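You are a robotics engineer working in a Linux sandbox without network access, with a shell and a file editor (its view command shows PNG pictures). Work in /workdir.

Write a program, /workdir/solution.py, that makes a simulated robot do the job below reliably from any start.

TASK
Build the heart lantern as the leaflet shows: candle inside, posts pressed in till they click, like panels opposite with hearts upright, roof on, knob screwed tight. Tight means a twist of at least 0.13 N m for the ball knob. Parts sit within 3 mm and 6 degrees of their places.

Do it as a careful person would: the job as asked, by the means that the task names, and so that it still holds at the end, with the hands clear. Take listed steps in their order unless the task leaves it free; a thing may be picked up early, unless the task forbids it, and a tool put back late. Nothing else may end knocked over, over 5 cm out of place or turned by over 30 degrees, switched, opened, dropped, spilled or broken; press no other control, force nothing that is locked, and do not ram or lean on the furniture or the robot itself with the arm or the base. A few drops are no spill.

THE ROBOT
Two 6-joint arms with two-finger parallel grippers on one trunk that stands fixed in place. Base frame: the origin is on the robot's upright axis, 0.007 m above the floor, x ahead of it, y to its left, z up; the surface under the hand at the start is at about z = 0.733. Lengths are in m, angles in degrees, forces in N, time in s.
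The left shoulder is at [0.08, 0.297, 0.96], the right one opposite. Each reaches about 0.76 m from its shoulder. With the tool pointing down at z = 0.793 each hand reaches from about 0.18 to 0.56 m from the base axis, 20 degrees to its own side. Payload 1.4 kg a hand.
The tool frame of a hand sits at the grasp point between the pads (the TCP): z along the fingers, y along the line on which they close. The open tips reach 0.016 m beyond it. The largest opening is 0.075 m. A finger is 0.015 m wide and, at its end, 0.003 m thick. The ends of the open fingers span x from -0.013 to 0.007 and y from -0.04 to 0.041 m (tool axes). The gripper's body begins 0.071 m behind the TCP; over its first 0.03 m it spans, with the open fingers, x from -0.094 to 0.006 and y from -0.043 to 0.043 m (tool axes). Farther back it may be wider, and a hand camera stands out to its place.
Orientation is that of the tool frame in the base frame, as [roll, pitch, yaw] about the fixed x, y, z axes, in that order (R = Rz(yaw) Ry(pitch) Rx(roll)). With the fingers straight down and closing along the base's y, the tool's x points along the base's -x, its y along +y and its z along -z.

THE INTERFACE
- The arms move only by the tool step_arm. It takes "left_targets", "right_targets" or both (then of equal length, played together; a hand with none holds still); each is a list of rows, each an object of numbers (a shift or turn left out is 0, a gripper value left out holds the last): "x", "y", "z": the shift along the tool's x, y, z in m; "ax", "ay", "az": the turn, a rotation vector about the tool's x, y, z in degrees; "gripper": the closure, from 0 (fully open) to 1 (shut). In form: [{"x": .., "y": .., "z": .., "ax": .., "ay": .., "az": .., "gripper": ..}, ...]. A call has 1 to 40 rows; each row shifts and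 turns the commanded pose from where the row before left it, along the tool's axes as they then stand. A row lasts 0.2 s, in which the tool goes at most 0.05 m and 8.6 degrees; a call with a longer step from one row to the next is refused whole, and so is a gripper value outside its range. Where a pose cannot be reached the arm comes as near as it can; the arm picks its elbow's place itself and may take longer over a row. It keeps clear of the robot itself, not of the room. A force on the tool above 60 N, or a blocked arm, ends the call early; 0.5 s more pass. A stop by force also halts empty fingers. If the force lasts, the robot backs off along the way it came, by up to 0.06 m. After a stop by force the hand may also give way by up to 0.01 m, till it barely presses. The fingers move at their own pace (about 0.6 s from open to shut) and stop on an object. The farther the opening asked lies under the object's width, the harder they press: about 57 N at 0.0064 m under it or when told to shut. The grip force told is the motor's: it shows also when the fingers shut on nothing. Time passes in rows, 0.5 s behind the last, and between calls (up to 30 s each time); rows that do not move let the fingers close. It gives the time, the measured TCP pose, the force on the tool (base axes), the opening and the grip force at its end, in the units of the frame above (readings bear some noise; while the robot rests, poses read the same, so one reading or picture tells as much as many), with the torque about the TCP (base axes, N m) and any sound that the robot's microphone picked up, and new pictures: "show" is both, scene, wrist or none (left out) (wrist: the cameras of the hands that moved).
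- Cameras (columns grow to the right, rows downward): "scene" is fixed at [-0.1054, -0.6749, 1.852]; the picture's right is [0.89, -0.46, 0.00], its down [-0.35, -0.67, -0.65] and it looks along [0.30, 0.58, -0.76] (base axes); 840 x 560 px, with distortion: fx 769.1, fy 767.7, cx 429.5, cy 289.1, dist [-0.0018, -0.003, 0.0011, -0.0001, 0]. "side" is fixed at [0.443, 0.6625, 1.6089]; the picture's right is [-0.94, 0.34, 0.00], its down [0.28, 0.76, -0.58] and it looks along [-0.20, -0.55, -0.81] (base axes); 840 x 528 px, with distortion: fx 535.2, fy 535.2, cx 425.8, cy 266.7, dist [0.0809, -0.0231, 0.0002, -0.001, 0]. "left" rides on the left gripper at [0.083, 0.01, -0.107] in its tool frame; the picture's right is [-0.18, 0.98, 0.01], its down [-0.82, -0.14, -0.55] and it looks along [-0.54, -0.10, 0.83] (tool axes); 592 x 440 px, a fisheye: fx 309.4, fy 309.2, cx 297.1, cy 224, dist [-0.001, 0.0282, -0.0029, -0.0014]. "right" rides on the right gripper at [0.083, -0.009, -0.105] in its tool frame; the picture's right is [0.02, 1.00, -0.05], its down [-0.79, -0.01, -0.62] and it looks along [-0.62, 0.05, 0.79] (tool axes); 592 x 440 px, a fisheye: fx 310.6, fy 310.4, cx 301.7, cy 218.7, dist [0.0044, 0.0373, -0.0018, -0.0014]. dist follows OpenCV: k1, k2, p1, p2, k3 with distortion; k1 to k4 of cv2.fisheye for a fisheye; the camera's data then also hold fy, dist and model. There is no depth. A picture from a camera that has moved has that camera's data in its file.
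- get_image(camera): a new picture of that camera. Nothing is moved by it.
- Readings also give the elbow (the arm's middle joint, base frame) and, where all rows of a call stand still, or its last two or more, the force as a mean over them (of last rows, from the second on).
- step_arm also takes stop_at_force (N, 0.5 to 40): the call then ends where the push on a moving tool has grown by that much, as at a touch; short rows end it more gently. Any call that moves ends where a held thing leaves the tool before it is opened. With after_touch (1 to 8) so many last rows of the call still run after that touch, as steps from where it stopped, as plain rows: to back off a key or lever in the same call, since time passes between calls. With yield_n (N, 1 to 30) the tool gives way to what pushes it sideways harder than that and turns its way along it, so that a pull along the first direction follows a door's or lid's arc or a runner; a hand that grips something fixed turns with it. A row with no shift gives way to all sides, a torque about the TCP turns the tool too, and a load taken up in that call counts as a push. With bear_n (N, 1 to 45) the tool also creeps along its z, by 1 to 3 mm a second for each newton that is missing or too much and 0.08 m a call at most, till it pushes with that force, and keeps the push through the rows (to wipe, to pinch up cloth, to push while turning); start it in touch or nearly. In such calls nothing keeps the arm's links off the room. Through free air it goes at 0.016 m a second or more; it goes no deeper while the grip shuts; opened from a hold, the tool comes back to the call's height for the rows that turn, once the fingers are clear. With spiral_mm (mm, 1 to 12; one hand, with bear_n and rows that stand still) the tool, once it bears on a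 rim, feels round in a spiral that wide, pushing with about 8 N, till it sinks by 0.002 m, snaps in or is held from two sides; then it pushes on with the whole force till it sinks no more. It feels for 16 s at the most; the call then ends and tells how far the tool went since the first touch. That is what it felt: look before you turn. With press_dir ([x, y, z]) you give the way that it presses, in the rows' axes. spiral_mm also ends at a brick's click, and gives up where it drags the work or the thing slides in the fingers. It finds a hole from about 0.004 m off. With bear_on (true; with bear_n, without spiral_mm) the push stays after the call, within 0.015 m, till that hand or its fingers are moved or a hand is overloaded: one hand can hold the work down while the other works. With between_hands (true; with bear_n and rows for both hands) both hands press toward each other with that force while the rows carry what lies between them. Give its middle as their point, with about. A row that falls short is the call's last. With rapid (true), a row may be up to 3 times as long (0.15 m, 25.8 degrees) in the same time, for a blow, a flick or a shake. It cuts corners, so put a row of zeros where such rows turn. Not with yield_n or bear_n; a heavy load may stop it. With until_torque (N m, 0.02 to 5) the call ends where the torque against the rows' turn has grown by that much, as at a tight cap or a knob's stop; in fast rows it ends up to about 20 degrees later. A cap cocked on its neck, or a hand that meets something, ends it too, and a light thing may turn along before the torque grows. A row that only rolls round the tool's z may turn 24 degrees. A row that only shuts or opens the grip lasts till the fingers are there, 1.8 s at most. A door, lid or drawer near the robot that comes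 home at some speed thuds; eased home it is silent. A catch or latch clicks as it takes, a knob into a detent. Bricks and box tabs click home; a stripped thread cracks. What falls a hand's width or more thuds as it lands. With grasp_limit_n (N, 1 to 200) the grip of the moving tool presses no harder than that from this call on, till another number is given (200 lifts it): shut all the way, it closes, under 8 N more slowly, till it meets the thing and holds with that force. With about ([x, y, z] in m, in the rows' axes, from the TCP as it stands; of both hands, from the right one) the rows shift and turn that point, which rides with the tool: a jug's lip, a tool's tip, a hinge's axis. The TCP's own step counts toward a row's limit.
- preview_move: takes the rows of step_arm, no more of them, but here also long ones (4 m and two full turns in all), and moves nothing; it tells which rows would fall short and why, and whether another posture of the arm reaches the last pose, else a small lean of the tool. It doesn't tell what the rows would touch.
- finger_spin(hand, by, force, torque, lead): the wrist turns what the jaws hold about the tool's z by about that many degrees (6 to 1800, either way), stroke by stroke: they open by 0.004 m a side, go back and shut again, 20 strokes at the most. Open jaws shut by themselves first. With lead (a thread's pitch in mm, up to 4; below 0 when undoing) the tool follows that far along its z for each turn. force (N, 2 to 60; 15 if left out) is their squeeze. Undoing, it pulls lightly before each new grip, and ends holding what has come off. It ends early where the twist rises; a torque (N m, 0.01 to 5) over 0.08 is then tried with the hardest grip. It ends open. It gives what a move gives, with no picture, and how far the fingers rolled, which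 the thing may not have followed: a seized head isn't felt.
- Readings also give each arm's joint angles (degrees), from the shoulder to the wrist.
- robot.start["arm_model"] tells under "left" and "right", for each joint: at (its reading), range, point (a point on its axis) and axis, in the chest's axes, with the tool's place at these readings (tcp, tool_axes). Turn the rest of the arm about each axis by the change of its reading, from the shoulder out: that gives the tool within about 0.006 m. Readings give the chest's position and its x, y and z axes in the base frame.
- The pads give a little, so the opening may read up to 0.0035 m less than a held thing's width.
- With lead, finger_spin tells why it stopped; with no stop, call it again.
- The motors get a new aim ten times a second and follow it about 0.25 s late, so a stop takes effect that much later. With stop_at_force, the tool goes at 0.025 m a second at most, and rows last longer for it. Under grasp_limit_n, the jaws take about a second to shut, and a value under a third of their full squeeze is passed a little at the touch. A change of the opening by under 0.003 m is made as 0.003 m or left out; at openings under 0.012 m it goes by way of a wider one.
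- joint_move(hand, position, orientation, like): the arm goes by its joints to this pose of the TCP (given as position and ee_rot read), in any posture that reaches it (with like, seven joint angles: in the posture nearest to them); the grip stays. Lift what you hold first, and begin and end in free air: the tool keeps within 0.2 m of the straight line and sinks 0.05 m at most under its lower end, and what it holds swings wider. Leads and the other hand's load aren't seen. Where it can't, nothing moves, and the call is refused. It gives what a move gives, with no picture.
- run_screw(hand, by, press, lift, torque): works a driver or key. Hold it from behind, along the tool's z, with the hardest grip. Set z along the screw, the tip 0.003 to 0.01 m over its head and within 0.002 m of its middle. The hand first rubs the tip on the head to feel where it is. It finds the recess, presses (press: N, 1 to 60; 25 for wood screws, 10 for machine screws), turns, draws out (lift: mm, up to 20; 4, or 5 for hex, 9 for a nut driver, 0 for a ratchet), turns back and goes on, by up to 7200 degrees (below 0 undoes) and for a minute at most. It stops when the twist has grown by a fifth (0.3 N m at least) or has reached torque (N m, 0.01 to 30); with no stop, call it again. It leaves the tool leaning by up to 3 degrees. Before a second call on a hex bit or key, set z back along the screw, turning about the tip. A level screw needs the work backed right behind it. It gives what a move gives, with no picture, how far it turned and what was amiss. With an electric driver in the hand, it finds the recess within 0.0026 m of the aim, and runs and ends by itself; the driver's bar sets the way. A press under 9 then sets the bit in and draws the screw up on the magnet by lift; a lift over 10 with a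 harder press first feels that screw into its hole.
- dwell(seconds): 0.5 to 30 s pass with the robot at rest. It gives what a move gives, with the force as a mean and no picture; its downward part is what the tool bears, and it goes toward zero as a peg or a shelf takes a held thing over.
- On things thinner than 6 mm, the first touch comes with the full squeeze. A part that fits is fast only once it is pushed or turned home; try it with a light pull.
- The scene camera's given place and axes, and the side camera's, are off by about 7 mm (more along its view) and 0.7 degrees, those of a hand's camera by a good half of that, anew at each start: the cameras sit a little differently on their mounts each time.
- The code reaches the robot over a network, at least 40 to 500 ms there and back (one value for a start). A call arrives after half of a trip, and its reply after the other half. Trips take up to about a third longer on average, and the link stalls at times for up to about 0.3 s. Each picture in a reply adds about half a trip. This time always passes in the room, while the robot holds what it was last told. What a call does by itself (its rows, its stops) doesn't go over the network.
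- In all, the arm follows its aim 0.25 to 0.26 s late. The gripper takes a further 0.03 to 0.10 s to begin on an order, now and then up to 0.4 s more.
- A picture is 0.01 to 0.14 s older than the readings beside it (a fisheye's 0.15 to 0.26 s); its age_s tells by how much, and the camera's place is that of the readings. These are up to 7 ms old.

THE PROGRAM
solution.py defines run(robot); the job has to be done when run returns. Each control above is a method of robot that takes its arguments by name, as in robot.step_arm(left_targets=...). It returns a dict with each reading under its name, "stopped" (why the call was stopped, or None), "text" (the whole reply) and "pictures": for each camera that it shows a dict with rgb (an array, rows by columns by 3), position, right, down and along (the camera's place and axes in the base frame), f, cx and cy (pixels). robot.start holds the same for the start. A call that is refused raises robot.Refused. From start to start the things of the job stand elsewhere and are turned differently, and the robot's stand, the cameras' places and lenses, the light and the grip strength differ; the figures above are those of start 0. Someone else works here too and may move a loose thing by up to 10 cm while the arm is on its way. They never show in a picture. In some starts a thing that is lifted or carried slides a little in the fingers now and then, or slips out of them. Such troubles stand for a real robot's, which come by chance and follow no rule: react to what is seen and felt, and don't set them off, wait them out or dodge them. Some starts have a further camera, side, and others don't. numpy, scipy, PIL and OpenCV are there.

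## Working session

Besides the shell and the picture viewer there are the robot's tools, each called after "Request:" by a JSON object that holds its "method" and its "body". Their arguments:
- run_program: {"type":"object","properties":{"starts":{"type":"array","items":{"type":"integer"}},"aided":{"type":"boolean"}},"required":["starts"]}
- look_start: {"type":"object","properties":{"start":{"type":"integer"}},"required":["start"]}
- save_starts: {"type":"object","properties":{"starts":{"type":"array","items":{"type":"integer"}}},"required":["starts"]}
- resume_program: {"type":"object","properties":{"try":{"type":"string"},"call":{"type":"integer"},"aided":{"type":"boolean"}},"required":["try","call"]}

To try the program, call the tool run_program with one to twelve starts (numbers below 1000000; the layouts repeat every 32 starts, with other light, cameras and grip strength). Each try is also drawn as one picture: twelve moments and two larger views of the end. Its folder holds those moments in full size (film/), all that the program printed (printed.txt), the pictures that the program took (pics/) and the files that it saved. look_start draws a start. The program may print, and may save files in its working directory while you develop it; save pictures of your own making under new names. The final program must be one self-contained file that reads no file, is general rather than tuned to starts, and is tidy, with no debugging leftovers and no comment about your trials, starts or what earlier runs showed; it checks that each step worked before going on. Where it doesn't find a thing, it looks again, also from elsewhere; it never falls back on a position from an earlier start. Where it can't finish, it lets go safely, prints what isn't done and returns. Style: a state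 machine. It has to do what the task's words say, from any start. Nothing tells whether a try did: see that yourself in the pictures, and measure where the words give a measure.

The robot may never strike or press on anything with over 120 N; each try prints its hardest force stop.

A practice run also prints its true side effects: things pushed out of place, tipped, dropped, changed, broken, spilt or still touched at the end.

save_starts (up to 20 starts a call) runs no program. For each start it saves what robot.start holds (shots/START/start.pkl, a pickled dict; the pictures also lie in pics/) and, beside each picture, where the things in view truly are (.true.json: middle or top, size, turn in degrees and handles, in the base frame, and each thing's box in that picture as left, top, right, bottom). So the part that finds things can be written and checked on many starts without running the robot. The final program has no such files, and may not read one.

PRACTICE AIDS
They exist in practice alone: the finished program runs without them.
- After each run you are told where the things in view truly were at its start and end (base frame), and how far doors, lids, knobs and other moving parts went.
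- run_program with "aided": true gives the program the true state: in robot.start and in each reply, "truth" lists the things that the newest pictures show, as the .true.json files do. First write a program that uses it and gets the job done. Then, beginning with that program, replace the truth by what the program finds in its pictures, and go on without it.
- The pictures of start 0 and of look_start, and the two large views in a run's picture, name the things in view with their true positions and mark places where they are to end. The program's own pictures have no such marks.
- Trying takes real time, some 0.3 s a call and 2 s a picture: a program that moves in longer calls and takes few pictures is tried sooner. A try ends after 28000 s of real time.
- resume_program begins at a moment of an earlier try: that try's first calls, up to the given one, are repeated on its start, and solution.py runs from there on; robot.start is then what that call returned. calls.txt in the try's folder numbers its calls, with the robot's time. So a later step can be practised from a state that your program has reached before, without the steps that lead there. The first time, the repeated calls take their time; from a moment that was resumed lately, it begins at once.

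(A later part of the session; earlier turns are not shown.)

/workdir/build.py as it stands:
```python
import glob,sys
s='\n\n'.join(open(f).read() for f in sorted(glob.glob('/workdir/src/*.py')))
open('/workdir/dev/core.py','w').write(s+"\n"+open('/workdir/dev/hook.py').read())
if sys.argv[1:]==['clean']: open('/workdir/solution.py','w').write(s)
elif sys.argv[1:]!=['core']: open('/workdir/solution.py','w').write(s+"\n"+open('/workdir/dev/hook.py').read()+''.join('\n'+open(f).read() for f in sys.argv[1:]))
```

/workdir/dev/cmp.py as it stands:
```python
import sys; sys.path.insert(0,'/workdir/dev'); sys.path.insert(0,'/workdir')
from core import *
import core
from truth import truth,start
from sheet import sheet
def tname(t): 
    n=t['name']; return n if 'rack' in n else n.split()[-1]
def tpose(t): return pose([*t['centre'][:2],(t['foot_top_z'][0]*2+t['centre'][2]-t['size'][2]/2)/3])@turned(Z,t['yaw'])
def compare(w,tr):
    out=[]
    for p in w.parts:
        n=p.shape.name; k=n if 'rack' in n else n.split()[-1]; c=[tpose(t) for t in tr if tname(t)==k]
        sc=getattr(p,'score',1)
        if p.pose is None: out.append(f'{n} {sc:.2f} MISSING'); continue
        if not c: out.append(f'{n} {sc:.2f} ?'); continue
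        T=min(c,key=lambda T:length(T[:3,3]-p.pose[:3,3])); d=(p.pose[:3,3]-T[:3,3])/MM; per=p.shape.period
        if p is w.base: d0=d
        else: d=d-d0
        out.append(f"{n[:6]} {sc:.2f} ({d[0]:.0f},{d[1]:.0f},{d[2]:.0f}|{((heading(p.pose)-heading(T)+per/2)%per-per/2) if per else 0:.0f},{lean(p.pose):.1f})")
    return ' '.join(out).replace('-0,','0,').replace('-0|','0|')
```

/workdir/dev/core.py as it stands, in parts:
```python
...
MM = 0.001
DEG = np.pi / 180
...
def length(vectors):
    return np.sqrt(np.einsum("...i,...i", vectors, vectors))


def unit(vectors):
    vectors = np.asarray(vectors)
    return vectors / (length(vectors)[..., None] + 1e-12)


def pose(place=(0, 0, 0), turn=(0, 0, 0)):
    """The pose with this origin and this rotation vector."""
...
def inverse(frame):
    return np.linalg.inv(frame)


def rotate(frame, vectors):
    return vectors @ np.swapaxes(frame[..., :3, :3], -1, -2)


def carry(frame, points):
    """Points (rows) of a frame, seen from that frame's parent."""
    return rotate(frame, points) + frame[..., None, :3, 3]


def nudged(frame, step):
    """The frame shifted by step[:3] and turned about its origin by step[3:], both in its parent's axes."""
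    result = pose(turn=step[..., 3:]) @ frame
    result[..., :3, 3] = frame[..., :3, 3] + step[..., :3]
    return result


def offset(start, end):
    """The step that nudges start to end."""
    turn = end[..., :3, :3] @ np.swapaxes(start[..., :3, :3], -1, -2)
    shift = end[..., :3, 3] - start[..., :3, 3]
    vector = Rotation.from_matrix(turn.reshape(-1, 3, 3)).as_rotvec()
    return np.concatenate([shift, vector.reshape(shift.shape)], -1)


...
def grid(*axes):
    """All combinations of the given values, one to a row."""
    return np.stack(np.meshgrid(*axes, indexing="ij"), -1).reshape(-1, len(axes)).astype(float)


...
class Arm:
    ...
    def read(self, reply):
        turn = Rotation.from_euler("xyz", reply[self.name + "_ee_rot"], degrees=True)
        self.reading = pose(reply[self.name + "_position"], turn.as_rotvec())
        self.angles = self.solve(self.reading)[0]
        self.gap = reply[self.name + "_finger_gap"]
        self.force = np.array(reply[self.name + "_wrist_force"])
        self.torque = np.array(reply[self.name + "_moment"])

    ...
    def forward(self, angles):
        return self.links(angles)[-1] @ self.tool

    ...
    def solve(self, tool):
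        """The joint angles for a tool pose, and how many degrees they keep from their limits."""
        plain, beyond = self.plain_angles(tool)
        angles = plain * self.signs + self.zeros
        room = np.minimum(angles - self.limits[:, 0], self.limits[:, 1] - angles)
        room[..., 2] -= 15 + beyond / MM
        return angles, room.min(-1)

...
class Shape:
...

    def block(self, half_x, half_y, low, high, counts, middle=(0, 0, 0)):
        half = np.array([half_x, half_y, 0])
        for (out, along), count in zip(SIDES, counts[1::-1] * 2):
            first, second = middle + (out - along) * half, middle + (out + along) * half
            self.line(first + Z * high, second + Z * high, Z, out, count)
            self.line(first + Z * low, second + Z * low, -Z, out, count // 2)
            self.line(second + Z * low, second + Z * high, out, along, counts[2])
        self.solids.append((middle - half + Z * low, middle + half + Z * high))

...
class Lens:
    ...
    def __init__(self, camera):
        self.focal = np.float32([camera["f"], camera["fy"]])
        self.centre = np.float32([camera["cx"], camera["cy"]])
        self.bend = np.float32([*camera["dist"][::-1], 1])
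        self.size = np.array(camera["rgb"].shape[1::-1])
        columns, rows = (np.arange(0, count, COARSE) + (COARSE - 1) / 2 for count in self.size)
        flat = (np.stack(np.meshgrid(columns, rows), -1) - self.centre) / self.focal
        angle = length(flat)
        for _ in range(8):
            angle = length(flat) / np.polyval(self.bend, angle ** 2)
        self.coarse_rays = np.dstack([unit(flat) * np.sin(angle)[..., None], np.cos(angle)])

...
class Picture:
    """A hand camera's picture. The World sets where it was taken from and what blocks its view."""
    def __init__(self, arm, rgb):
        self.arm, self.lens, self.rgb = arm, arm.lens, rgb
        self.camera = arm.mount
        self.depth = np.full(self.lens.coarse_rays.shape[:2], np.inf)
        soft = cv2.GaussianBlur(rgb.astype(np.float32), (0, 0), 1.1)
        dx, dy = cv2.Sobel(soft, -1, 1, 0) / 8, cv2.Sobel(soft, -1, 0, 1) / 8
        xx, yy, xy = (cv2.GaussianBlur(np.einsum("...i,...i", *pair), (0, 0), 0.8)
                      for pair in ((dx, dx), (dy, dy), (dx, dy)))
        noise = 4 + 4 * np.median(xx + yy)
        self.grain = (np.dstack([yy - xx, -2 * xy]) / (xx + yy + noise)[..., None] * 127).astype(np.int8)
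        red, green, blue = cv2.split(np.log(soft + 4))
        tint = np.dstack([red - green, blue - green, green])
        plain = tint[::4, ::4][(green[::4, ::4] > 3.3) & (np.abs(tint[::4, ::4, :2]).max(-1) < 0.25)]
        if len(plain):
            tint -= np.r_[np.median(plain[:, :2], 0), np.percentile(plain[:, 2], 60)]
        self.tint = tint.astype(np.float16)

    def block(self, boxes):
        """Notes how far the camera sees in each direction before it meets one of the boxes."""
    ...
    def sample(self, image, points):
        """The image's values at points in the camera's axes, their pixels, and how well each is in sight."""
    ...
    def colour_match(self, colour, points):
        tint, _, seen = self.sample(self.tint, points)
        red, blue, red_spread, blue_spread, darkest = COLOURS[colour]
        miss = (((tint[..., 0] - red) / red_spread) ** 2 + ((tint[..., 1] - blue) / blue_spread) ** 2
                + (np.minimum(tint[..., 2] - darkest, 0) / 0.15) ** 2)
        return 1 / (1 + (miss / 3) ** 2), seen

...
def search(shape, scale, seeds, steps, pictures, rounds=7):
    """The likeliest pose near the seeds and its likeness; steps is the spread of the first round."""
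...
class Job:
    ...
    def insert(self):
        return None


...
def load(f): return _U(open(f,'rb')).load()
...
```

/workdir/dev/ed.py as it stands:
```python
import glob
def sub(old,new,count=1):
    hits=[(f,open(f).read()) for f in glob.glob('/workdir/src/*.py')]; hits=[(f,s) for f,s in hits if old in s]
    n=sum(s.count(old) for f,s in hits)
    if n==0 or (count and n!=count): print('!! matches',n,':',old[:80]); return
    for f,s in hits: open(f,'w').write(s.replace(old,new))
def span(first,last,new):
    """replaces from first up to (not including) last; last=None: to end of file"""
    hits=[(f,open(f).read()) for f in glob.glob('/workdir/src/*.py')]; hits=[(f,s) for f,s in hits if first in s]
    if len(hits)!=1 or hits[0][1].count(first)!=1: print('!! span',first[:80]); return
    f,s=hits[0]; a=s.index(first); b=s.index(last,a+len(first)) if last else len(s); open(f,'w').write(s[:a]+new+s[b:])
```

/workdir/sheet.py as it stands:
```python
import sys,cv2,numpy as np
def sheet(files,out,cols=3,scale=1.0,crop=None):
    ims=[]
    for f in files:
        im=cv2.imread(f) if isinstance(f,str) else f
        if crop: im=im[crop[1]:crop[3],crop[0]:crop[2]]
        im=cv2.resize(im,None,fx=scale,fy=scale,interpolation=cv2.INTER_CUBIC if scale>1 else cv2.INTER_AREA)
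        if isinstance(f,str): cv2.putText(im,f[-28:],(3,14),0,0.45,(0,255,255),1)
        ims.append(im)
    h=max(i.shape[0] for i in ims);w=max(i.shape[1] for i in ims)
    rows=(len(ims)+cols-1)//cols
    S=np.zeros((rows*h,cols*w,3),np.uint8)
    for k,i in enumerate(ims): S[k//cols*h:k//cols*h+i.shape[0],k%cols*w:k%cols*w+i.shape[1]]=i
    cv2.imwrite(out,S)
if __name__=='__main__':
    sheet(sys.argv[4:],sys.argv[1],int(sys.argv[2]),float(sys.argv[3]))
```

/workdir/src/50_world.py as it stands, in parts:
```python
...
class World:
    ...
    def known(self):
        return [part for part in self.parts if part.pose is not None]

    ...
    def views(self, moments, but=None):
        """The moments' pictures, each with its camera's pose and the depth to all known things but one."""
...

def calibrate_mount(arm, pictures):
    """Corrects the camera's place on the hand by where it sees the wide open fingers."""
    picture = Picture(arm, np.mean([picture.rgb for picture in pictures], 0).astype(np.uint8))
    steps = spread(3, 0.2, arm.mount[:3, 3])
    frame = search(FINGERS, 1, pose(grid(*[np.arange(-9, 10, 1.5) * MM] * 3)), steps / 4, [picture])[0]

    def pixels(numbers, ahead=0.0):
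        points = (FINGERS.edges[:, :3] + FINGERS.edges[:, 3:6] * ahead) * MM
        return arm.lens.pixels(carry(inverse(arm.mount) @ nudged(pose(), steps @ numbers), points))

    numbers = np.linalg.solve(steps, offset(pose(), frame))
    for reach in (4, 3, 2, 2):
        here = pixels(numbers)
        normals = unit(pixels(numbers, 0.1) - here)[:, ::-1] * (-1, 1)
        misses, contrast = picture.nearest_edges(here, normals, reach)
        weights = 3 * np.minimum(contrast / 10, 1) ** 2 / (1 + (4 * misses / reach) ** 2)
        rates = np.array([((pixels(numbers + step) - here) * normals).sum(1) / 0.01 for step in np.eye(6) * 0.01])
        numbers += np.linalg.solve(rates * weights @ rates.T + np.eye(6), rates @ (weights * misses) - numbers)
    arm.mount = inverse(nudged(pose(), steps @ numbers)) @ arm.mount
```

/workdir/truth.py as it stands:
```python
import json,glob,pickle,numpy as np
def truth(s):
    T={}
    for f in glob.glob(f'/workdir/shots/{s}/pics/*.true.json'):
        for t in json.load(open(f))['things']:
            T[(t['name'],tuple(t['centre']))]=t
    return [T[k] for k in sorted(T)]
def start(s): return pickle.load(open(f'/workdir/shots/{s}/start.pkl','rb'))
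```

```bash
cd /workdir && sed -E 's/ +/ /g; s/\[ /[/g' runs/011_start26/dbg.txt | cut -c1-170 | head -150
```

```text
[0 0s] STATE survey
[48 13s] STATE choose
[48 13s] PLAN candle left seat 0 tilt 15 [np.float64(-0.0)]
[48 13s] STATE reach
[54 13s] look candle 0.86/0.89 [0.6 0.8 -0.4 0.1 -0.4 -0. ] 
[54 13s] STATE take
[55 13s] approach 0 [0.14 -1.36 -2.06 -0.25 0.13 -0.02] [-0.8 0.2 0.2]
[56 13s] approach 1 [-1.56 0.14 0.74 0.05 -0.07 -0.05] [-0.7 -1. 1.7]
[57 13s] approach 2 [-0.56 0.44 -2.46 0.04 0.13 0.15] [1.3 0.6 0.8]
[60 14s] look candle 0.48/0.50 [-0.1 -0.2 -0.2 -0.2 -0.7 -0.1] 
[61 14s] gap 0.0409 0.041254560982197645 slip [-0.34 -1.02 2.75 0.26 -0.53 0.24] 53.9
[65 14s] look candle 0.41/0.43 [-0.4 -0. -0.1 -0. 0.4 0. ] 
[65 14s] STATE line_up
[69 15s] look candle 0.66/0.68 [-0.5 0. -0. 0. -0.3 -0. ] base 0.66/0.67 [-0. -0.2 0.1 -0. -0. -0. ] 
[70 15s] approach 0 [0.8 -1.27 -1.75 0.02 -0.12 0.04] [2.4 -2. -0.2]
[71 15s] approach 1 [-1.54 1.23 0.16 -0.12 0.06 -0.08] [-0.7 -0.6 -0.5]
[72 15s] approach 2 [0.74 0.04 0.25 -0.1 -0.04 0.02] [-2.7 1.1 -0.8]
[75 15s] look candle 0.61/0.63 [0. 0. 0. 0. -0. -0.] base 0.58/0.59 [0. 0.2 0. 0. -0. -0. ] 
[75 15s] lined [0.76 0.68 0.05 -0.07 0.03 0.1 ]
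[76 15s] approach 0 [-0.38 -0.17 1.04 0.04 -0.05 -0.08] [-2.9 1.8 0.1]
[79 15s] look candle 0.61/0.63 [-0. 0. 0. 0. 0. -0.] base 0.58/0.60 [0. 0. 0. 0. -0. -0.] 
[79 15s] lined [0.3 0.79 1. 0.1 0.01 0.04]
[79 15s] STATE insert
[80 15s] 0 [-1.16 -0.91 6.13 -0.12 0.09 -0.05] lag [-0.96 -0.07 1.18] [2. -0.9 0.5] 0.0409
[81 15s] 1 [-1.18 -0.68 2.17 -0.1 -0.01 -0.04] lag [-1.09 0.15 0.13] [-1.4 1.4 -1. ] 0.0409
[82 15s] 2 [-0.98 -0.68 1.77 -0.1 -0.01 -0.04] lag [-0.93 0.17 2.67] [-0.8 0.1 2. ] 0.0409
[83 15s] 3 [-0.77 -0.36 1.77 -0.09 -0.01 -0.04] lag [-0.76 0.48 5.62] [0.2 1. 2.3] 0.0409
[84 15s] 4 [-0.77 -0.26 1.47 -0.1 -0.01 0.05] lag [-0.8 0.6 8.26] [-0.5 1. 4.3] 0.0409
[87 16s] look candle 0.53/0.56 [0.2 0. -0. 0. 0.1 -0. ] base 0.65/0.67 [0.1 -0. -0. -0. -0. 0. ] 
[87 16s] seen [-1.03 -0.44 1.65 -0.17 0.03 -0.06] lag [-0.7 0.6 8.26] [-0.7 -0.5 4.1] 0.0409
[92 16s] look candle 0.75/0.79 [0.4 0.3 -0.2 0.7 -0.5 0. ] base 0.59/0.60 [-0. -0.1 0. 0. -0. -0. ] 
[92 16s] sits [-0.67 0.11 1.48 0.5 -0.4 -0.06]
[92 16s] STATE choose
[92 16s] PLAN post right seat 1 tilt 30 [np.float64(-0.06), np.float64(-0.17), np.float64(-0.25), np.float64(-0.06)]
[92 16s] STATE reach
[98 17s] look post 0.74/0.70 [0.2 0. -0.1 -0.2 -0.1 2.3] 
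[98 17s] STATE take
[99 17s] approach 0 [-0.2 -0.11 -3.02 0.12 0.17 -0.12] [0.7 -0.1 0.7]
[100 17s] approach 1 [-0.2 -0.61 -0.72 -0.17 -0.09 -0.08] [7.7 2.6 -0.2]
[103 17s] look post 0.63/0.67 [0.8 -0.8 -2. -0. 0.7 -4.2] 
[104 17s] gap 0.0178 0.01873678848799917 slip [-0.9 0.36 2.5 2.19 0.49 3.47] 53.7
[108 17s] look post 0.58/0.67 [-0. 0.7 -1.8 -0.1 -0.5 0.3] 
[108 17s] STATE line_up
[112 18s] look post 0.55/0.60 [0.5 0. -0.5 -0.1 -0.1 -0. ] base 0.55/0.59 [-0.4 0.2 0.6 -0. 0.1 -0. ] 
[113 18s] approach 0 [0.83 0.35 -1.18 0.2 -0.16 -0.11] [-2. -2.8 0.7]
[114 18s] approach 1 [0.23 0.54 0.11 -0.01 -0.11 -0.06] [-2.9 -3.6 0.5]
[115 18s] approach 2 [0.27 1.74 3.12 0.14 0.18 -0.01] [1. 1.1 1.1]
[116 18s] approach 3 [0.97 -1.89 -3.49 -0.24 0.03 0.04] [-0.4 -0.1 0.5]
[117 18s] approach 4 [-3.3 -1.56 -1.69 -0.17 0.21 0.15] [0.6 -0.4 1. ]
[118 18s] approach 5 [-0.33 0.78 1.21 0.05 0.08 0.04] [0.1 0.7 1. ]
[121 18s] look post 0.54/0.58 [-0.3 -0. -0.2 -0.1 -0.1 -0.2] base 0.46/0.47 [0.2 -0.1 -0.2 0. 0. 0. ] 
[121 18s] lined [1.57 -0.37 0.76 -0.11 0.03 -0.45]
[122 18s] approach 0 [-0. 0.62 -3.04 -0.1 0.04 -0.05] [0.2 -0.9 0.2]
[123 18s] approach 1 [2.25 0.3 3.87 0.25 -0.25 -0.06] [-5.2 -6.9 -0.7]
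[124 18s] approach 2 [-0.44 0.91 1.06 -0.01 0.06 0.05] [1.7 2. 0.8]
[125 18s] approach 3 [-0.87 -0.47 -1.34 -0.2 0.03 0.15] [3.5 4.8 1. ]
[126 18s] approach 4 [0.2 -0.51 -0.93 0.19 0.09 -0.15] [1.2 1.2 1.4]
[127 18s] approach 5 [-0.3 1.33 0.67 0.11 -0.01 -0. ] [3.4 3.2 0.8]
[130 19s] look post 0.54/0.59 [0.1 -0.1 -0.1 0.3 0.1 0.4] base 0.45/0.48 [0.1 0. -0.1 -0. -0. -0. ] 
[130 19s] lined [-0.47 1.74 0.65 0.19 0.01 0.5 ]
[131 19s] approach 0 [0.97 -0.75 -0.51 -0. -0.12 0.05] [0.5 -0.2 0.1]
[132 19s] approach 1 [-1.41 -0.64 -0.82 -0.26 0.18 0.06] [1.5 0.7 1.2]
[133 19s] approach 2 [0.05 -1.61 -1.41 -0.03 0.05 -0.05] [-0.7 -0.1 -0.3]
[134 19s] approach 3 [0.83 -0.02 -0.61 0.01 -0.2 0.1 ] [4.2 3.9 1. ]
[135 19s] approach 4 [2.01 -0.28 3.59 -0.02 -0.03 -0.2 ] [4.4 5.2 0.2]
[136 19s] approach 5 [-1.22 1.16 -2.11 -0.05 0.14 0.01] [-0.4 -0.8 1.5]
[139 19s] look post 0.54/0.58 [-0. -0. -0. 0. -0.1 0.1] base 0.47/0.49 [-0. -0.1 0. 0. 0. 0. ] 
[139 19s] lined [-1.7 1.16 -2.19 -0.14 0.06 0.21]
[140 19s] approach 0 [0.16 1.39 2.66 0.32 -0.21 0.01] [-0.2 0.3 0.2]
[141 19s] approach 1 [-0.4 -0.34 2.05 0.1 -0.08 0.11] [1. 1.2 0.2]
[142 19s] approach 2 [0.23 -0.64 -0.76 -0.16 0.22 -0.09] [1.3 2.3 0.3]
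[143 19s] approach 3 [0.3 1.06 -1.65 0.1 -0.08 0.01] [1.9 1.1 1.1]
[144 19s] approach 4 [-2.08 -0.9 -0.96 -0.24 0.12 0.16] [1.8 1. 1.2]
[145 19s] approach 5 [2.83 0.72 1.75 0.13 -0.25 -0.19] [1. 1.4 -0.3]
[148 20s] look post 0.58/0.59 [-0.1 0. -0. -0. 0.1 -0. ] base 0.45/0.48 [0.2 -0. -0.1 -0. 0. -0. ] 
[148 20s] lined [2.46 1.15 1.72 0.21 -0.24 -0.12]
[148 20s] STATE insert
[149 20s] 0 [-1.48 -0.52 11.99 -0.09 0.09 0.03] lag [-0.55 -1.05 2.64] [0.6 0.8 -0.1] 0.0178
[150 20s] 1 [-1.26 1.64 10.44 0.12 0.04 0.17] lag [-0.48 0.69 4.14] [0.9 -0.5 2.1] 0.0178
[151 20s] 2 [-0.46 0.4 8.26 -0.04 -0.16 0.08] lag [-0.1 -0.27 4.94] [1.5 1. 2. ] 0.0178
[152 20s] 3 [-0.14 0.25 4.97 -0.04 -0.16 0.08] lag [0.17 -0.42 4.64] [0. -1.1 0.3] 0.0178
[153 20s] 4 [-0.3 0.18 0.77 -0.04 -0.16 0.08] lag [-0.05 -0.48 3.44] [-1.6 -3.3 0.5] 0.0178
[154 20s] 5 [0.22 0.59 0.66 0.07 -0.23 0.03] lag [0.32 -0.34 6.34] [1.6 0.4 2.1] 0.0178
[155 20s] 6 [-0.21 0.7 0.34 0.09 -0.32 0.08] lag [-0.3 -0.3 9.04] [-1.3 -1.7 3. ] 0.0178
[156 20s] 7 [-0.01 0.61 0.25 0.09 -0.32 0.08] lag [-0.13 -0.45 11.94] [0.2 -0.9 4.4] 0.0178
[157 20s] 8 [0.22 0.91 -0.27 0.2 -0.38 0.03] lag [-0.05 -0.41 14.45] [0.5 -0.7 5.7] 0.0178
[157 20s] nger_force: 53.7
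right_joint angles: [53.5, 44.9, 0.0, 68.8, 42.9, 68.7, -42.2]
right_elbow: [0.1829, -0.134, 1.1471]
right joints allow a turn about the tool's z of: [160.0, -70.0]
chest position: [-0.0002, -0.0002, 0.96]
chest axes: [[1.0, 0.0, 0.0001], [0.0, 1.0, 0.0001], [-0.0001, -0.0001, 1.0]]
[160 20s] look post 0.50/0.54 [0.5 -0. -0.4 0. 0.3 -0. ] base 0.43/0.45 [-0. 0.2 -0. -0. -0. -0. ] 
[160 20s] seen [0.51 0.2 0.77 0.02 -0.46 0.05] lag [-0.05 -0.31 14.45] [1. 0. 5.9] 0.0178
[165 20s] look post 0.61/0.64 [-0.3 -0. 0.3 0.1 0.5 -0. ] base 0.38/0.40 [-0.1 -0.1 0. 0. -0. -0.1] 
[165 20s] sits [0.26 0.05 1.08 0.01 0. 0.01]
[165 20s] STATE choose
[165 20s] PLAN post right seat 3 tilt 30 [np.float64(-0.17), np.float64(-0.25), np.float64(-0.06)]
[165 20s] STATE reach
[171 21s] look post 0.76/0.80 [-0. -0.5 0.1 -0.2 0. -0.4] 
[171 21s] STATE take
[172 21s] approach 0 [0.46 0.29 1.25 0.22 -0.31 -0.02] [1. 0.2 0.2]
[175 21s] look post 0.67/0.73 [-0.7 0.6 -0.6 0.1 1. 4.1] 
[176 21s] gap 0.0182 0.018724620433883774 slip [-1.38 2.42 -0.61 -2.35 0.68 -3.46] 53.9
[180 22s] look post 0.61/0.65 [-2.3 1.3 3.7 -0.4 -2.3 0.6] 
[180 22s] STATE line_up
[184 22s] look post 0.61/0.70 [1.2 -0.3 -5.4 -0. 0.6 0.1] base 0.47/0.48 [-0.2 0.4 0.1 0. -0. -0. ] 
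[185 22s] approach 0 [1.79 0.55 1.55 0.21 -0.32 -0.07] [3.8 4.1 1. ]
[186 22s] approach 1 [-0.99 0.16 -1.17 -0.11 0.03 0.18] [3. 2. -0.2]
[187 22s] approach 2 [-0.75 1.53 0.34 0.15 0.07 0.03] [0.3 1. 0.7]
[188 22s] approach 3 [-1.28 -0.34 -2.07 -0.11 0.03 -0.02] [-3.6 -3.7 -1.1]
[189 22s] approach 4 [0.6 -1.99 -2.29 -0.24 0.32 -0.08] [5.7 5.9 1.1]
[190 22s] approach 5 [-0.64 0.8 -0.46 0.08 -0.04 -0.02] [2. 3.4 1.1]
[193 23s] look post 0.62/0.66 [0.4 -0.3 -0.2 0.1 0.6 -0.4] base 0.43/0.44 [0. -0.1 0.1 0. 0. 0. ] 
[193 23s] lined [1.74 -0.59 0.09 0.53 -0.61 -0.53]
[194 23s] approach 0 [-0.1 -1.61 -1.4 -0.25 0.09 -0.06] [-0.7 -1.7 0.6]
[195 23s] approach 1 [0.61 1.75 0.85 0.36 -0.02 0.01] [1.1 0.4 0. ]
[196 23s] approach 2 [-0.32 -1.38 0.91 -0.24 -0. 0.04] [-0.1 -0.3 1.7]
[197 23s] approach 3 [-1.49 1.19 -1.97 0.01 0.03 -0. ] [4.3 4.7 0.6]
[198 23s] approach 4 [0.37 -1.25 -0.19 -0.17 0.11 -0.01] [1.3 1. 0.8]
[199 23s] approach 5 [1.8 -1.45 -0.57 0.1 0.04 -0.15] [4.7 4.2 -0.8]
[202 23s] look post 0.62/0.66 [-0.3 -0.3 0. 0.1 -0.3 -0.2] base 0.42/0.43 [-0. -0. 0. 0. -0. -0.1] 
[202 23s] lined [0.21 0.64 -0.05 0.35 0.25 -0.2 ]
[203 23s] approach 0 [1.19 2.36 3.18 0.26 -0.37 0.22] [0. 2.5 3.8]
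[204 23s] approach 1 [-0.47 0.18 2.05 -0.05 -0.01 0.06] [0.9 0.9 -0.2]
[205 23s] approach 2 [1.31 1.16 1.68 0.32 -0.16 0.07] [1.4 1.5 0.5]
[206 23s] approach 3 [-1.4 -1.19 -3.57 -0.24 0.17 0.06] [1. 2.4 0.2]
[207 23s] approach 4 [0.7 0.29 -0.14 0.12 0.01 -0.14] [-3. -3.1 -0.4]
[208 23s] approach 5 [1.13 0.57 2.75 -0.1 -0.22 0.01] [2.2 3.2 3. ]
[211 23s] look post 0.66/0.68 [0.3 0.1 -0.2 -0. 0.3 0. ] base 0.43/0.43 [0. -0.2 0. 0. -0. 0. ] 
[211 23s] lined [1.81 0.32 3.1 -0.04 -0.54 0.02]
[212 23s] approach 0 [-0.44 -0.15 0.73 0.06 -0.01 -0.1 ] [0. -0.3 -0.5]
[213 23s] approach 1 [-1.9 -0.02 -3.28 0.02 0.28 -0.1 ] [-3.2 -3.8 0.6]
[214 23s] approach 2 [-1.51 -1. -2.91 -0.4 0.23 0.14] [4.2 5.3 0.9]
[215 23s] approach 3 [0.09 0.7 1.45 0.24 -0.09 0.01] [-0.1 0.4 0.8]
[216 23s] approach 4 [-1.26 -0.42 0.04 0.08 -0.11 -0.1 ] [-2. -2. 0.]
[217 23s] approach 5 [1.87 0.83 0.53 0.05 0.08 -0.1 ] [-0.9 -2.4 0.6]
[220 24s] look post 0.62/0.67 [0. -0. 0. 0.4 0.1 0.8] base 0.43/0.43 [-0. 0. 0. 0. -0. -0.] 
[220 24s] lined [1.32 0.91 -0.13 0.01 0.05 0.79]
[220 24s] STATE insert
[221 24s] 0 [-0.15 -0.14 13.54 0.1 -0.13 -0.74] lag [0.3 -0.45 4.02] [0.4 0.4 -0.4] 0.0178
[222 24s] 1 [0.27 -0.17 9.33 0.11 -0.24 -0.84] lag [0.55 -0.44 2.79] [-0.3 0.6 -0.3] 0.0178
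[223 24s] 2 [0.48 -0.4 6.54 0.11 -0.24 -0.84] lag [0.79 -0.64 2.96] [1.4 1.8 0.5] 0.0178
[224 24s] 3 [-0.18 0.24 3.53 0.11 -0.24 -0.74] lag [0.14 0.06 2.93] [0.2 0.2 0.5] 0.0178
[225 24s] 4 [0.22 -0.48 1.14 0.11 -0.24 -0.84] lag [0.58 -0.63 3.5 ] [-1.7 -2.4 -0.1] 0.0178
[226 24s] 5 [0.5 0.68 0.91 0.21 -0.33 -0.78] lag [0.73 0.37 6.27] [-0.9 -0.5 1.2] 0.0178
[227 24s] 6 [0.4 0.88 0.9 0.21 -0.32 -0.68] lag [0.67 0.58 9.24] [-0.4 -0.1 3.1] 0.0178
[228 24s] 7 [0.76 0.76 0.49 0.31 -0.41 -0.73] lag [0.92 0.28 11.81] [-0.4 0.6 5.3] 0.0178
[229 24s] 8 [0.81 0.27 0.07 0.42 -0.6 -0.77] lag [0.66 -0.41 14.38] [0. 0.4 6.2] 0.0178
[229 24s] right_finger_force: 54.4
```

```bash
cd /workdir && python3 - <<'E'
import cv2,numpy as np
r=lambda n:cv2.imread(f'runs/011_start26/dbg/{n}.jpg')
a,b=r('175'),r('193')
cv2.imwrite('v/a.png',np.vstack([np.hstack([x[:600,150:1000],x[:600,1184+200:1184+1000]]) for x in(a,b)]))
E
```

```text
(no output)
```

View /workdir/v/a.png

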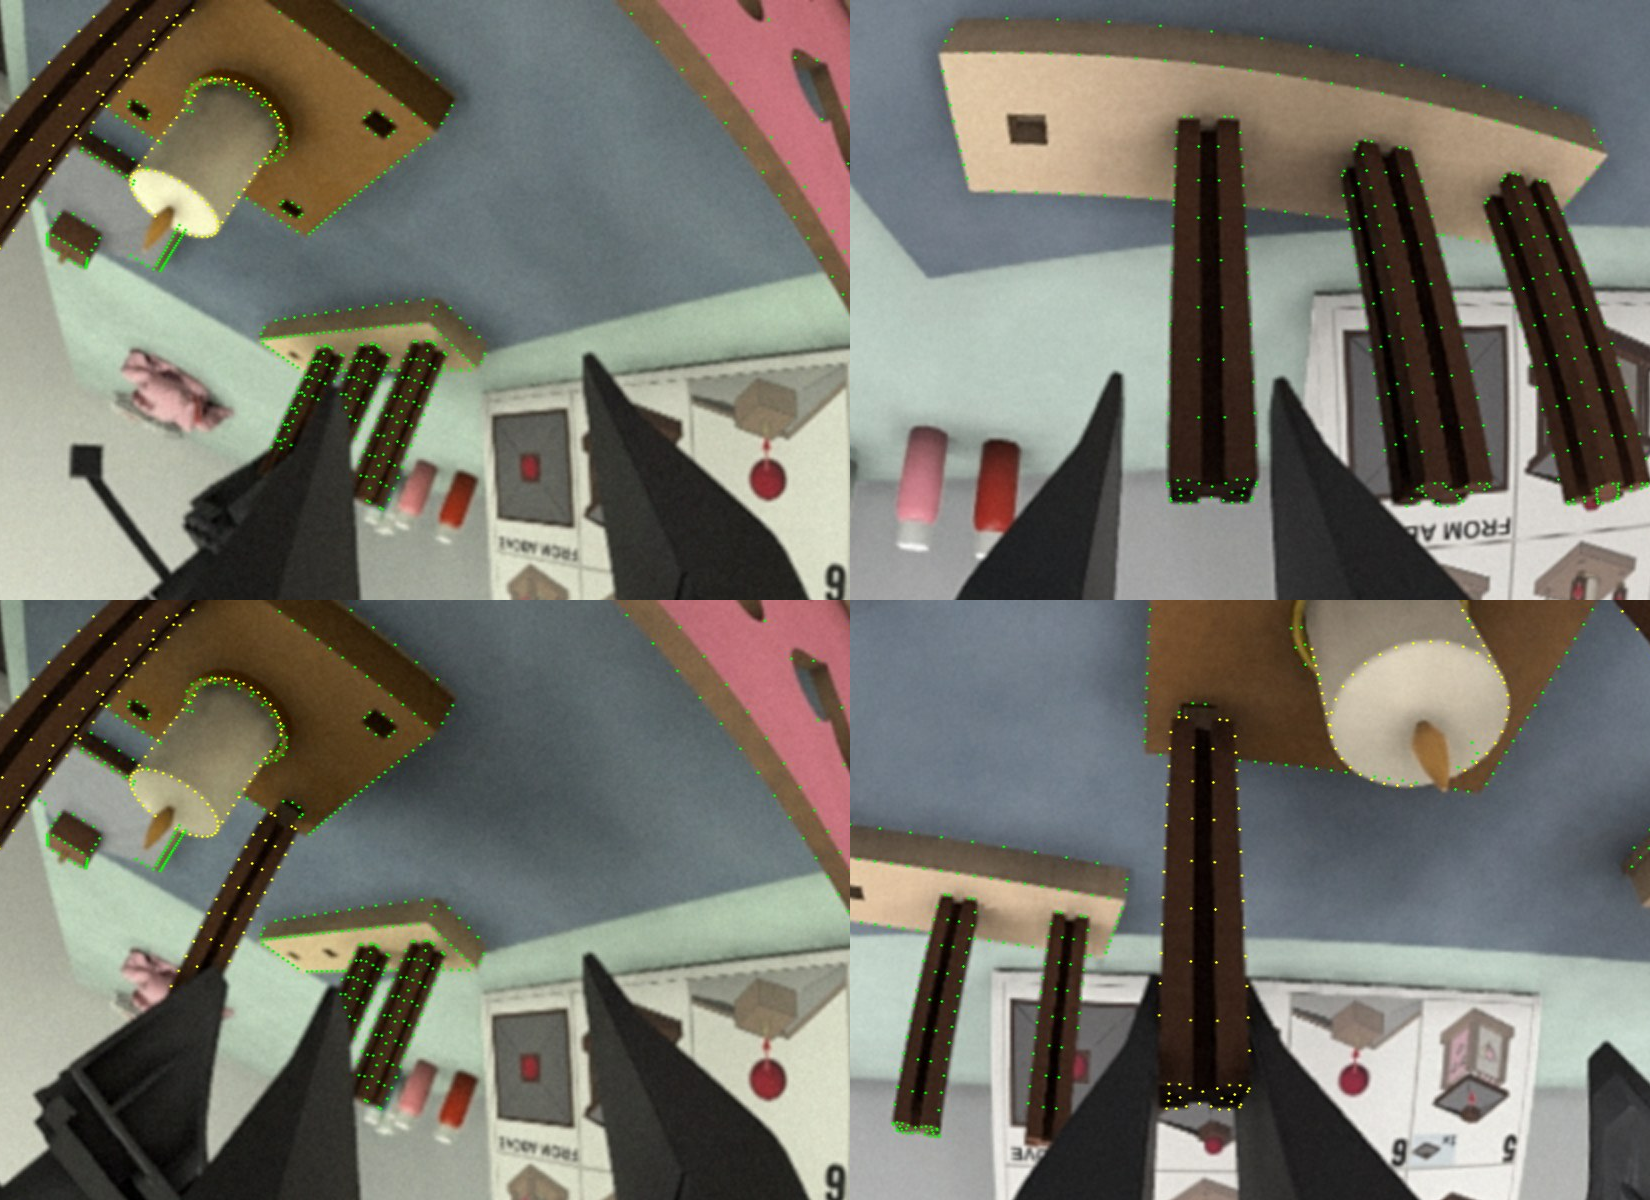

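```bash
cd /workdir && export OMP_NUM_THREADS=1 OPENBLAS_NUM_THREADS=1 && cat >> dev/cmp.py <<'E'
def calls(d):
    f=open(d+'/log.pkl','rb'); L=[]
    while True:
        try: L.append(pickle.load(f))
        except EOFError: return L
E
cat > t18.py <<'E'
import sys; sys.path.insert(0,'/workdir/dev')
from cmp import *
import glob
d=sys.argv[1]; L=calls(d); j=load(sorted(glob.glob(d+'/st/*'))[0]); D={a:[] for a in j.arms}
for n,k,r in L[1:]:
    if 'left_position' not in r: continue
    for a in j.arms:
        a.read(r)
        for row in k.get(a.name+'_targets',[]): a.command=a.command@pose([row[c] for c in 'xyz'],[row['a'+c]*DEG for c in 'xyz'])
        J=offset(a.forward(a.angles),a.forward(a.angles+np.eye(6)*.01))/(.01*DEG)
        D[a].append(np.r_[(a.angles-a.solve(a.command)[0]),J@np.r_[a.force,a.torque]])
for a in D:
    M=np.array(D[a]); print('lag sd',M[:,:6].std(0),'max',abs(M[:,:6]).max(0),'k',(M[:,:6]*M[:,6:]).sum(0)/(M[:,:6]**2).sum(0)/DEG,'corr',np.diag(np.corrcoef(M.T)[:6,6:]))
print(M[np.argsort(-length(M[:,:6]))[:5]])
for a in j.arms:
    T=[]
    for f in sorted(glob.glob(d+f'/pics/*_{a.name}.png')):
        im=np.log(cv2.imread(f)[405:435,230:370].reshape(-1,3).mean(0)+4); T.append([im[2]-im[1],im[0]-im[1],im[1]])
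    print(np.mean(T,0),np.std(T,0)*10)
E
python3 t18.py runs/011_start26
```

```text
lag sd [0.2  0.37 0.58 0.47 0.12 0.23] max [0.54 1.01 0.78 1.47 0.34 0.62] k [ -8.63  -3.95  35.65 -18.98  -5.61   2.19] corr [ 0.01 -0.07  0.69 -0.63  0.06  0.23]
lag sd [0.12 0.35 0.5  0.43 0.13 0.16] max [0.5  1.28 1.43 1.85 0.41 0.53] k [ -1.55  61.22  39.62 -10.61   6.19   4.42] corr [-0.04  0.48  0.39 -0.13  0.15  0.19]
[[ 0.07 -1.26 -1.05  1.85  0.28  0.09 -0.43 -2.83 -1.83 -0.34  0.05 -0.03]
 [ 0.06 -1.28 -1.01  1.84  0.28  0.08 -0.48 -2.57 -1.46 -0.05  0.1   0.08]
 [-0.   -0.72 -1.31  1.65  0.11 -0.18  0.4  -2.52 -1.52 -0.2  -0.04 -0.03]
 [-0.01 -1.25 -0.89  1.55  0.18 -0.18  0.16 -2.97 -1.83 -0.28 -0.01 -0.  ]
 [-0.01 -1.25 -0.89  1.55  0.18 -0.18 -0.11 -3.05 -2.16 -0.58  0.12 -0.01]]
[-0.01 -0.07  3.98] [0.04 0.06 0.87]
[0.01 0.01 3.58] [0.04 0.04 1.07]
```

```bash
cd /workdir && export OMP_NUM_THREADS=1 OPENBLAS_NUM_THREADS=1
PYTHONPATH=dev python3 - <<'E'
from ed import *
span('''        tint = np.dstack([red - green''','''    def block(self''','''        self.tint = np.float16(np.dstack([red - green, blue - green, green - np.percentile(green[::4, ::4], 70)]))

''')
sub('''        tint, _, seen = self.sample(self.tint, points)
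''','''        tint, _, seen = self.sample(self.tint, points)
        tint[..., :2] -= self.lens.white
''')
sub('''        self.size = np.array(camera''','''        self.white = np.zeros(2)
        self.size = np.array(camera''')
sub('''    arm.mount = inverse(nudged(pose(), steps @ numbers)) @ arm.mount
''','''    arm.mount = inverse(nudged(pose(), steps @ numbers)) @ arm.mount
    backs = grid((8,), (-48, -45, -42, 42, 45, 48), np.arange(-54, -34, 3)) * MM
    arm.lens.white = np.median(picture.sample(picture.tint, carry(inverse(arm.mount), backs))[0], 0)[:2]
''')
sub('''"""Corrects the camera's place on the hand by where it sees the wide open fingers."""''','''"""Takes the camera's place on the hand, and its white balance, from the wide open fingers."""''')
sub('calibrate_mount','calibrate_camera',2)
E
python3 build.py core; cat > t19.py <<'E'
import sys; sys.path.insert(0,'/workdir/dev')
from cmp import *
import collections
C=collections.defaultdict(list)
for s in (0,6,7,9,29,31):
    j=load(f'runs/010_start{s}/dig.pkl'); w=j.world
    for m in j.moments: m.pictures=[Picture(p.arm,p.rgb) for p in m.pictures]
    for a in j.arms: calibrate_camera(a,[m.pictures[0] for m in j.moments if m.pictures[0].arm is a])
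    V=w.views(j.moments)
    for a in j.arms:
        D=collections.defaultdict(list)
        for p in V:
            if p.arm is not a: continue
            t,_,seen=p.sample(p.tint,carry(inverse(p.camera)@w.board.frame,grid(*[np.linspace(-.9,.9,12)]*2,(0,))*w.board.half)); D['board']+=list(t[seen>.5])
            for part in w.known():
                for c,pt in part.shape.patches.items():
                    T=inverse(p.camera)@part.pose; P=carry(T,pt[:,:3]*w.scale*MM); t,_,seen=p.sample(p.tint,P); D[c]+=list(t[(seen>.5)&((rotate(T,pt[:,3:])*unit(P)).sum(1)<-.3)])
        for c,v in D.items():
            if len(v)>15: v=np.array(v)-np.r_[a.lens.white,0]; C[c].append(np.percentile(v,[12,50,88],axis=0))
for c,v in C.items(): v=np.array(v); print(c,len(v),'mid',v[:,1].mean(0),'sd between',v[:,1].std(0),'within',((v[:,2]-v[:,0])/2.35).mean(0),'lo',v[:,0].min(0),'hi',v[:,2].max(0))
E
python3 t19.py
```

```text
board 12 mid [-0.1   0.09 -0.24] sd between [0.02 0.01 0.08] within [0.01 0.01 0.17] lo [-0.14  0.06 -0.67] hi [0.02 0.12 0.02]
wood 12 mid [ 0.3  -0.24 -0.67] sd between [0.05 0.08 0.11] within [0.09 0.11 0.31] lo [ 0.08 -0.54 -1.46] hi [ 0.44 -0.04 -0.17]
brass 7 mid [ 0.24 -0.53 -0.39] sd between [0.03 0.06 0.07] within [0.05 0.05 0.17] lo [ 0.02 -0.66 -0.59] hi [ 0.33 -0.33  0.17]
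cream 5 mid [ 0.01 -0.13  0.25] sd between [0.06 0.03 0.14] within [0.04 0.02 0.3 ] lo [-0.13 -0.19 -0.44] hi [ 0.09 -0.06  0.54]
pink 7 mid [ 0.57  0.18 -0.73] sd between [0.06 0.06 0.12] within [0.03 0.02 0.12] lo [ 0.43  0.06 -1.11] hi [ 0.71  0.29 -0.3 ]
grey 7 mid [ 0.05 -0.02 -0.26] sd between [0.03 0.01 0.12] within [0.03 0.01 0.19] lo [ 0.01 -0.06 -0.64] hi [0.19 0.02 0.05]
red 7 mid [ 1.35  0.25 -1.45] sd between [0.13 0.23 0.18] within [0.07 0.03 0.27] lo [ 1.06 -0.17 -2.12] hi [ 1.64  0.5  -0.98]
pine 11 mid [ 0.12 -0.23  0.05] sd between [0.03 0.05 0.05] within [0.01 0.01 0.14] lo [ 0.02 -0.36 -0.32] hi [ 0.22 -0.15  0.25]
slate 7 mid [-0.    0.05 -0.13] sd between [0.01 0.01 0.04] within [0.01 0.01 0.1 ] lo [-0.03  0.03 -0.32] hi [0.02 0.06 0.09]
```

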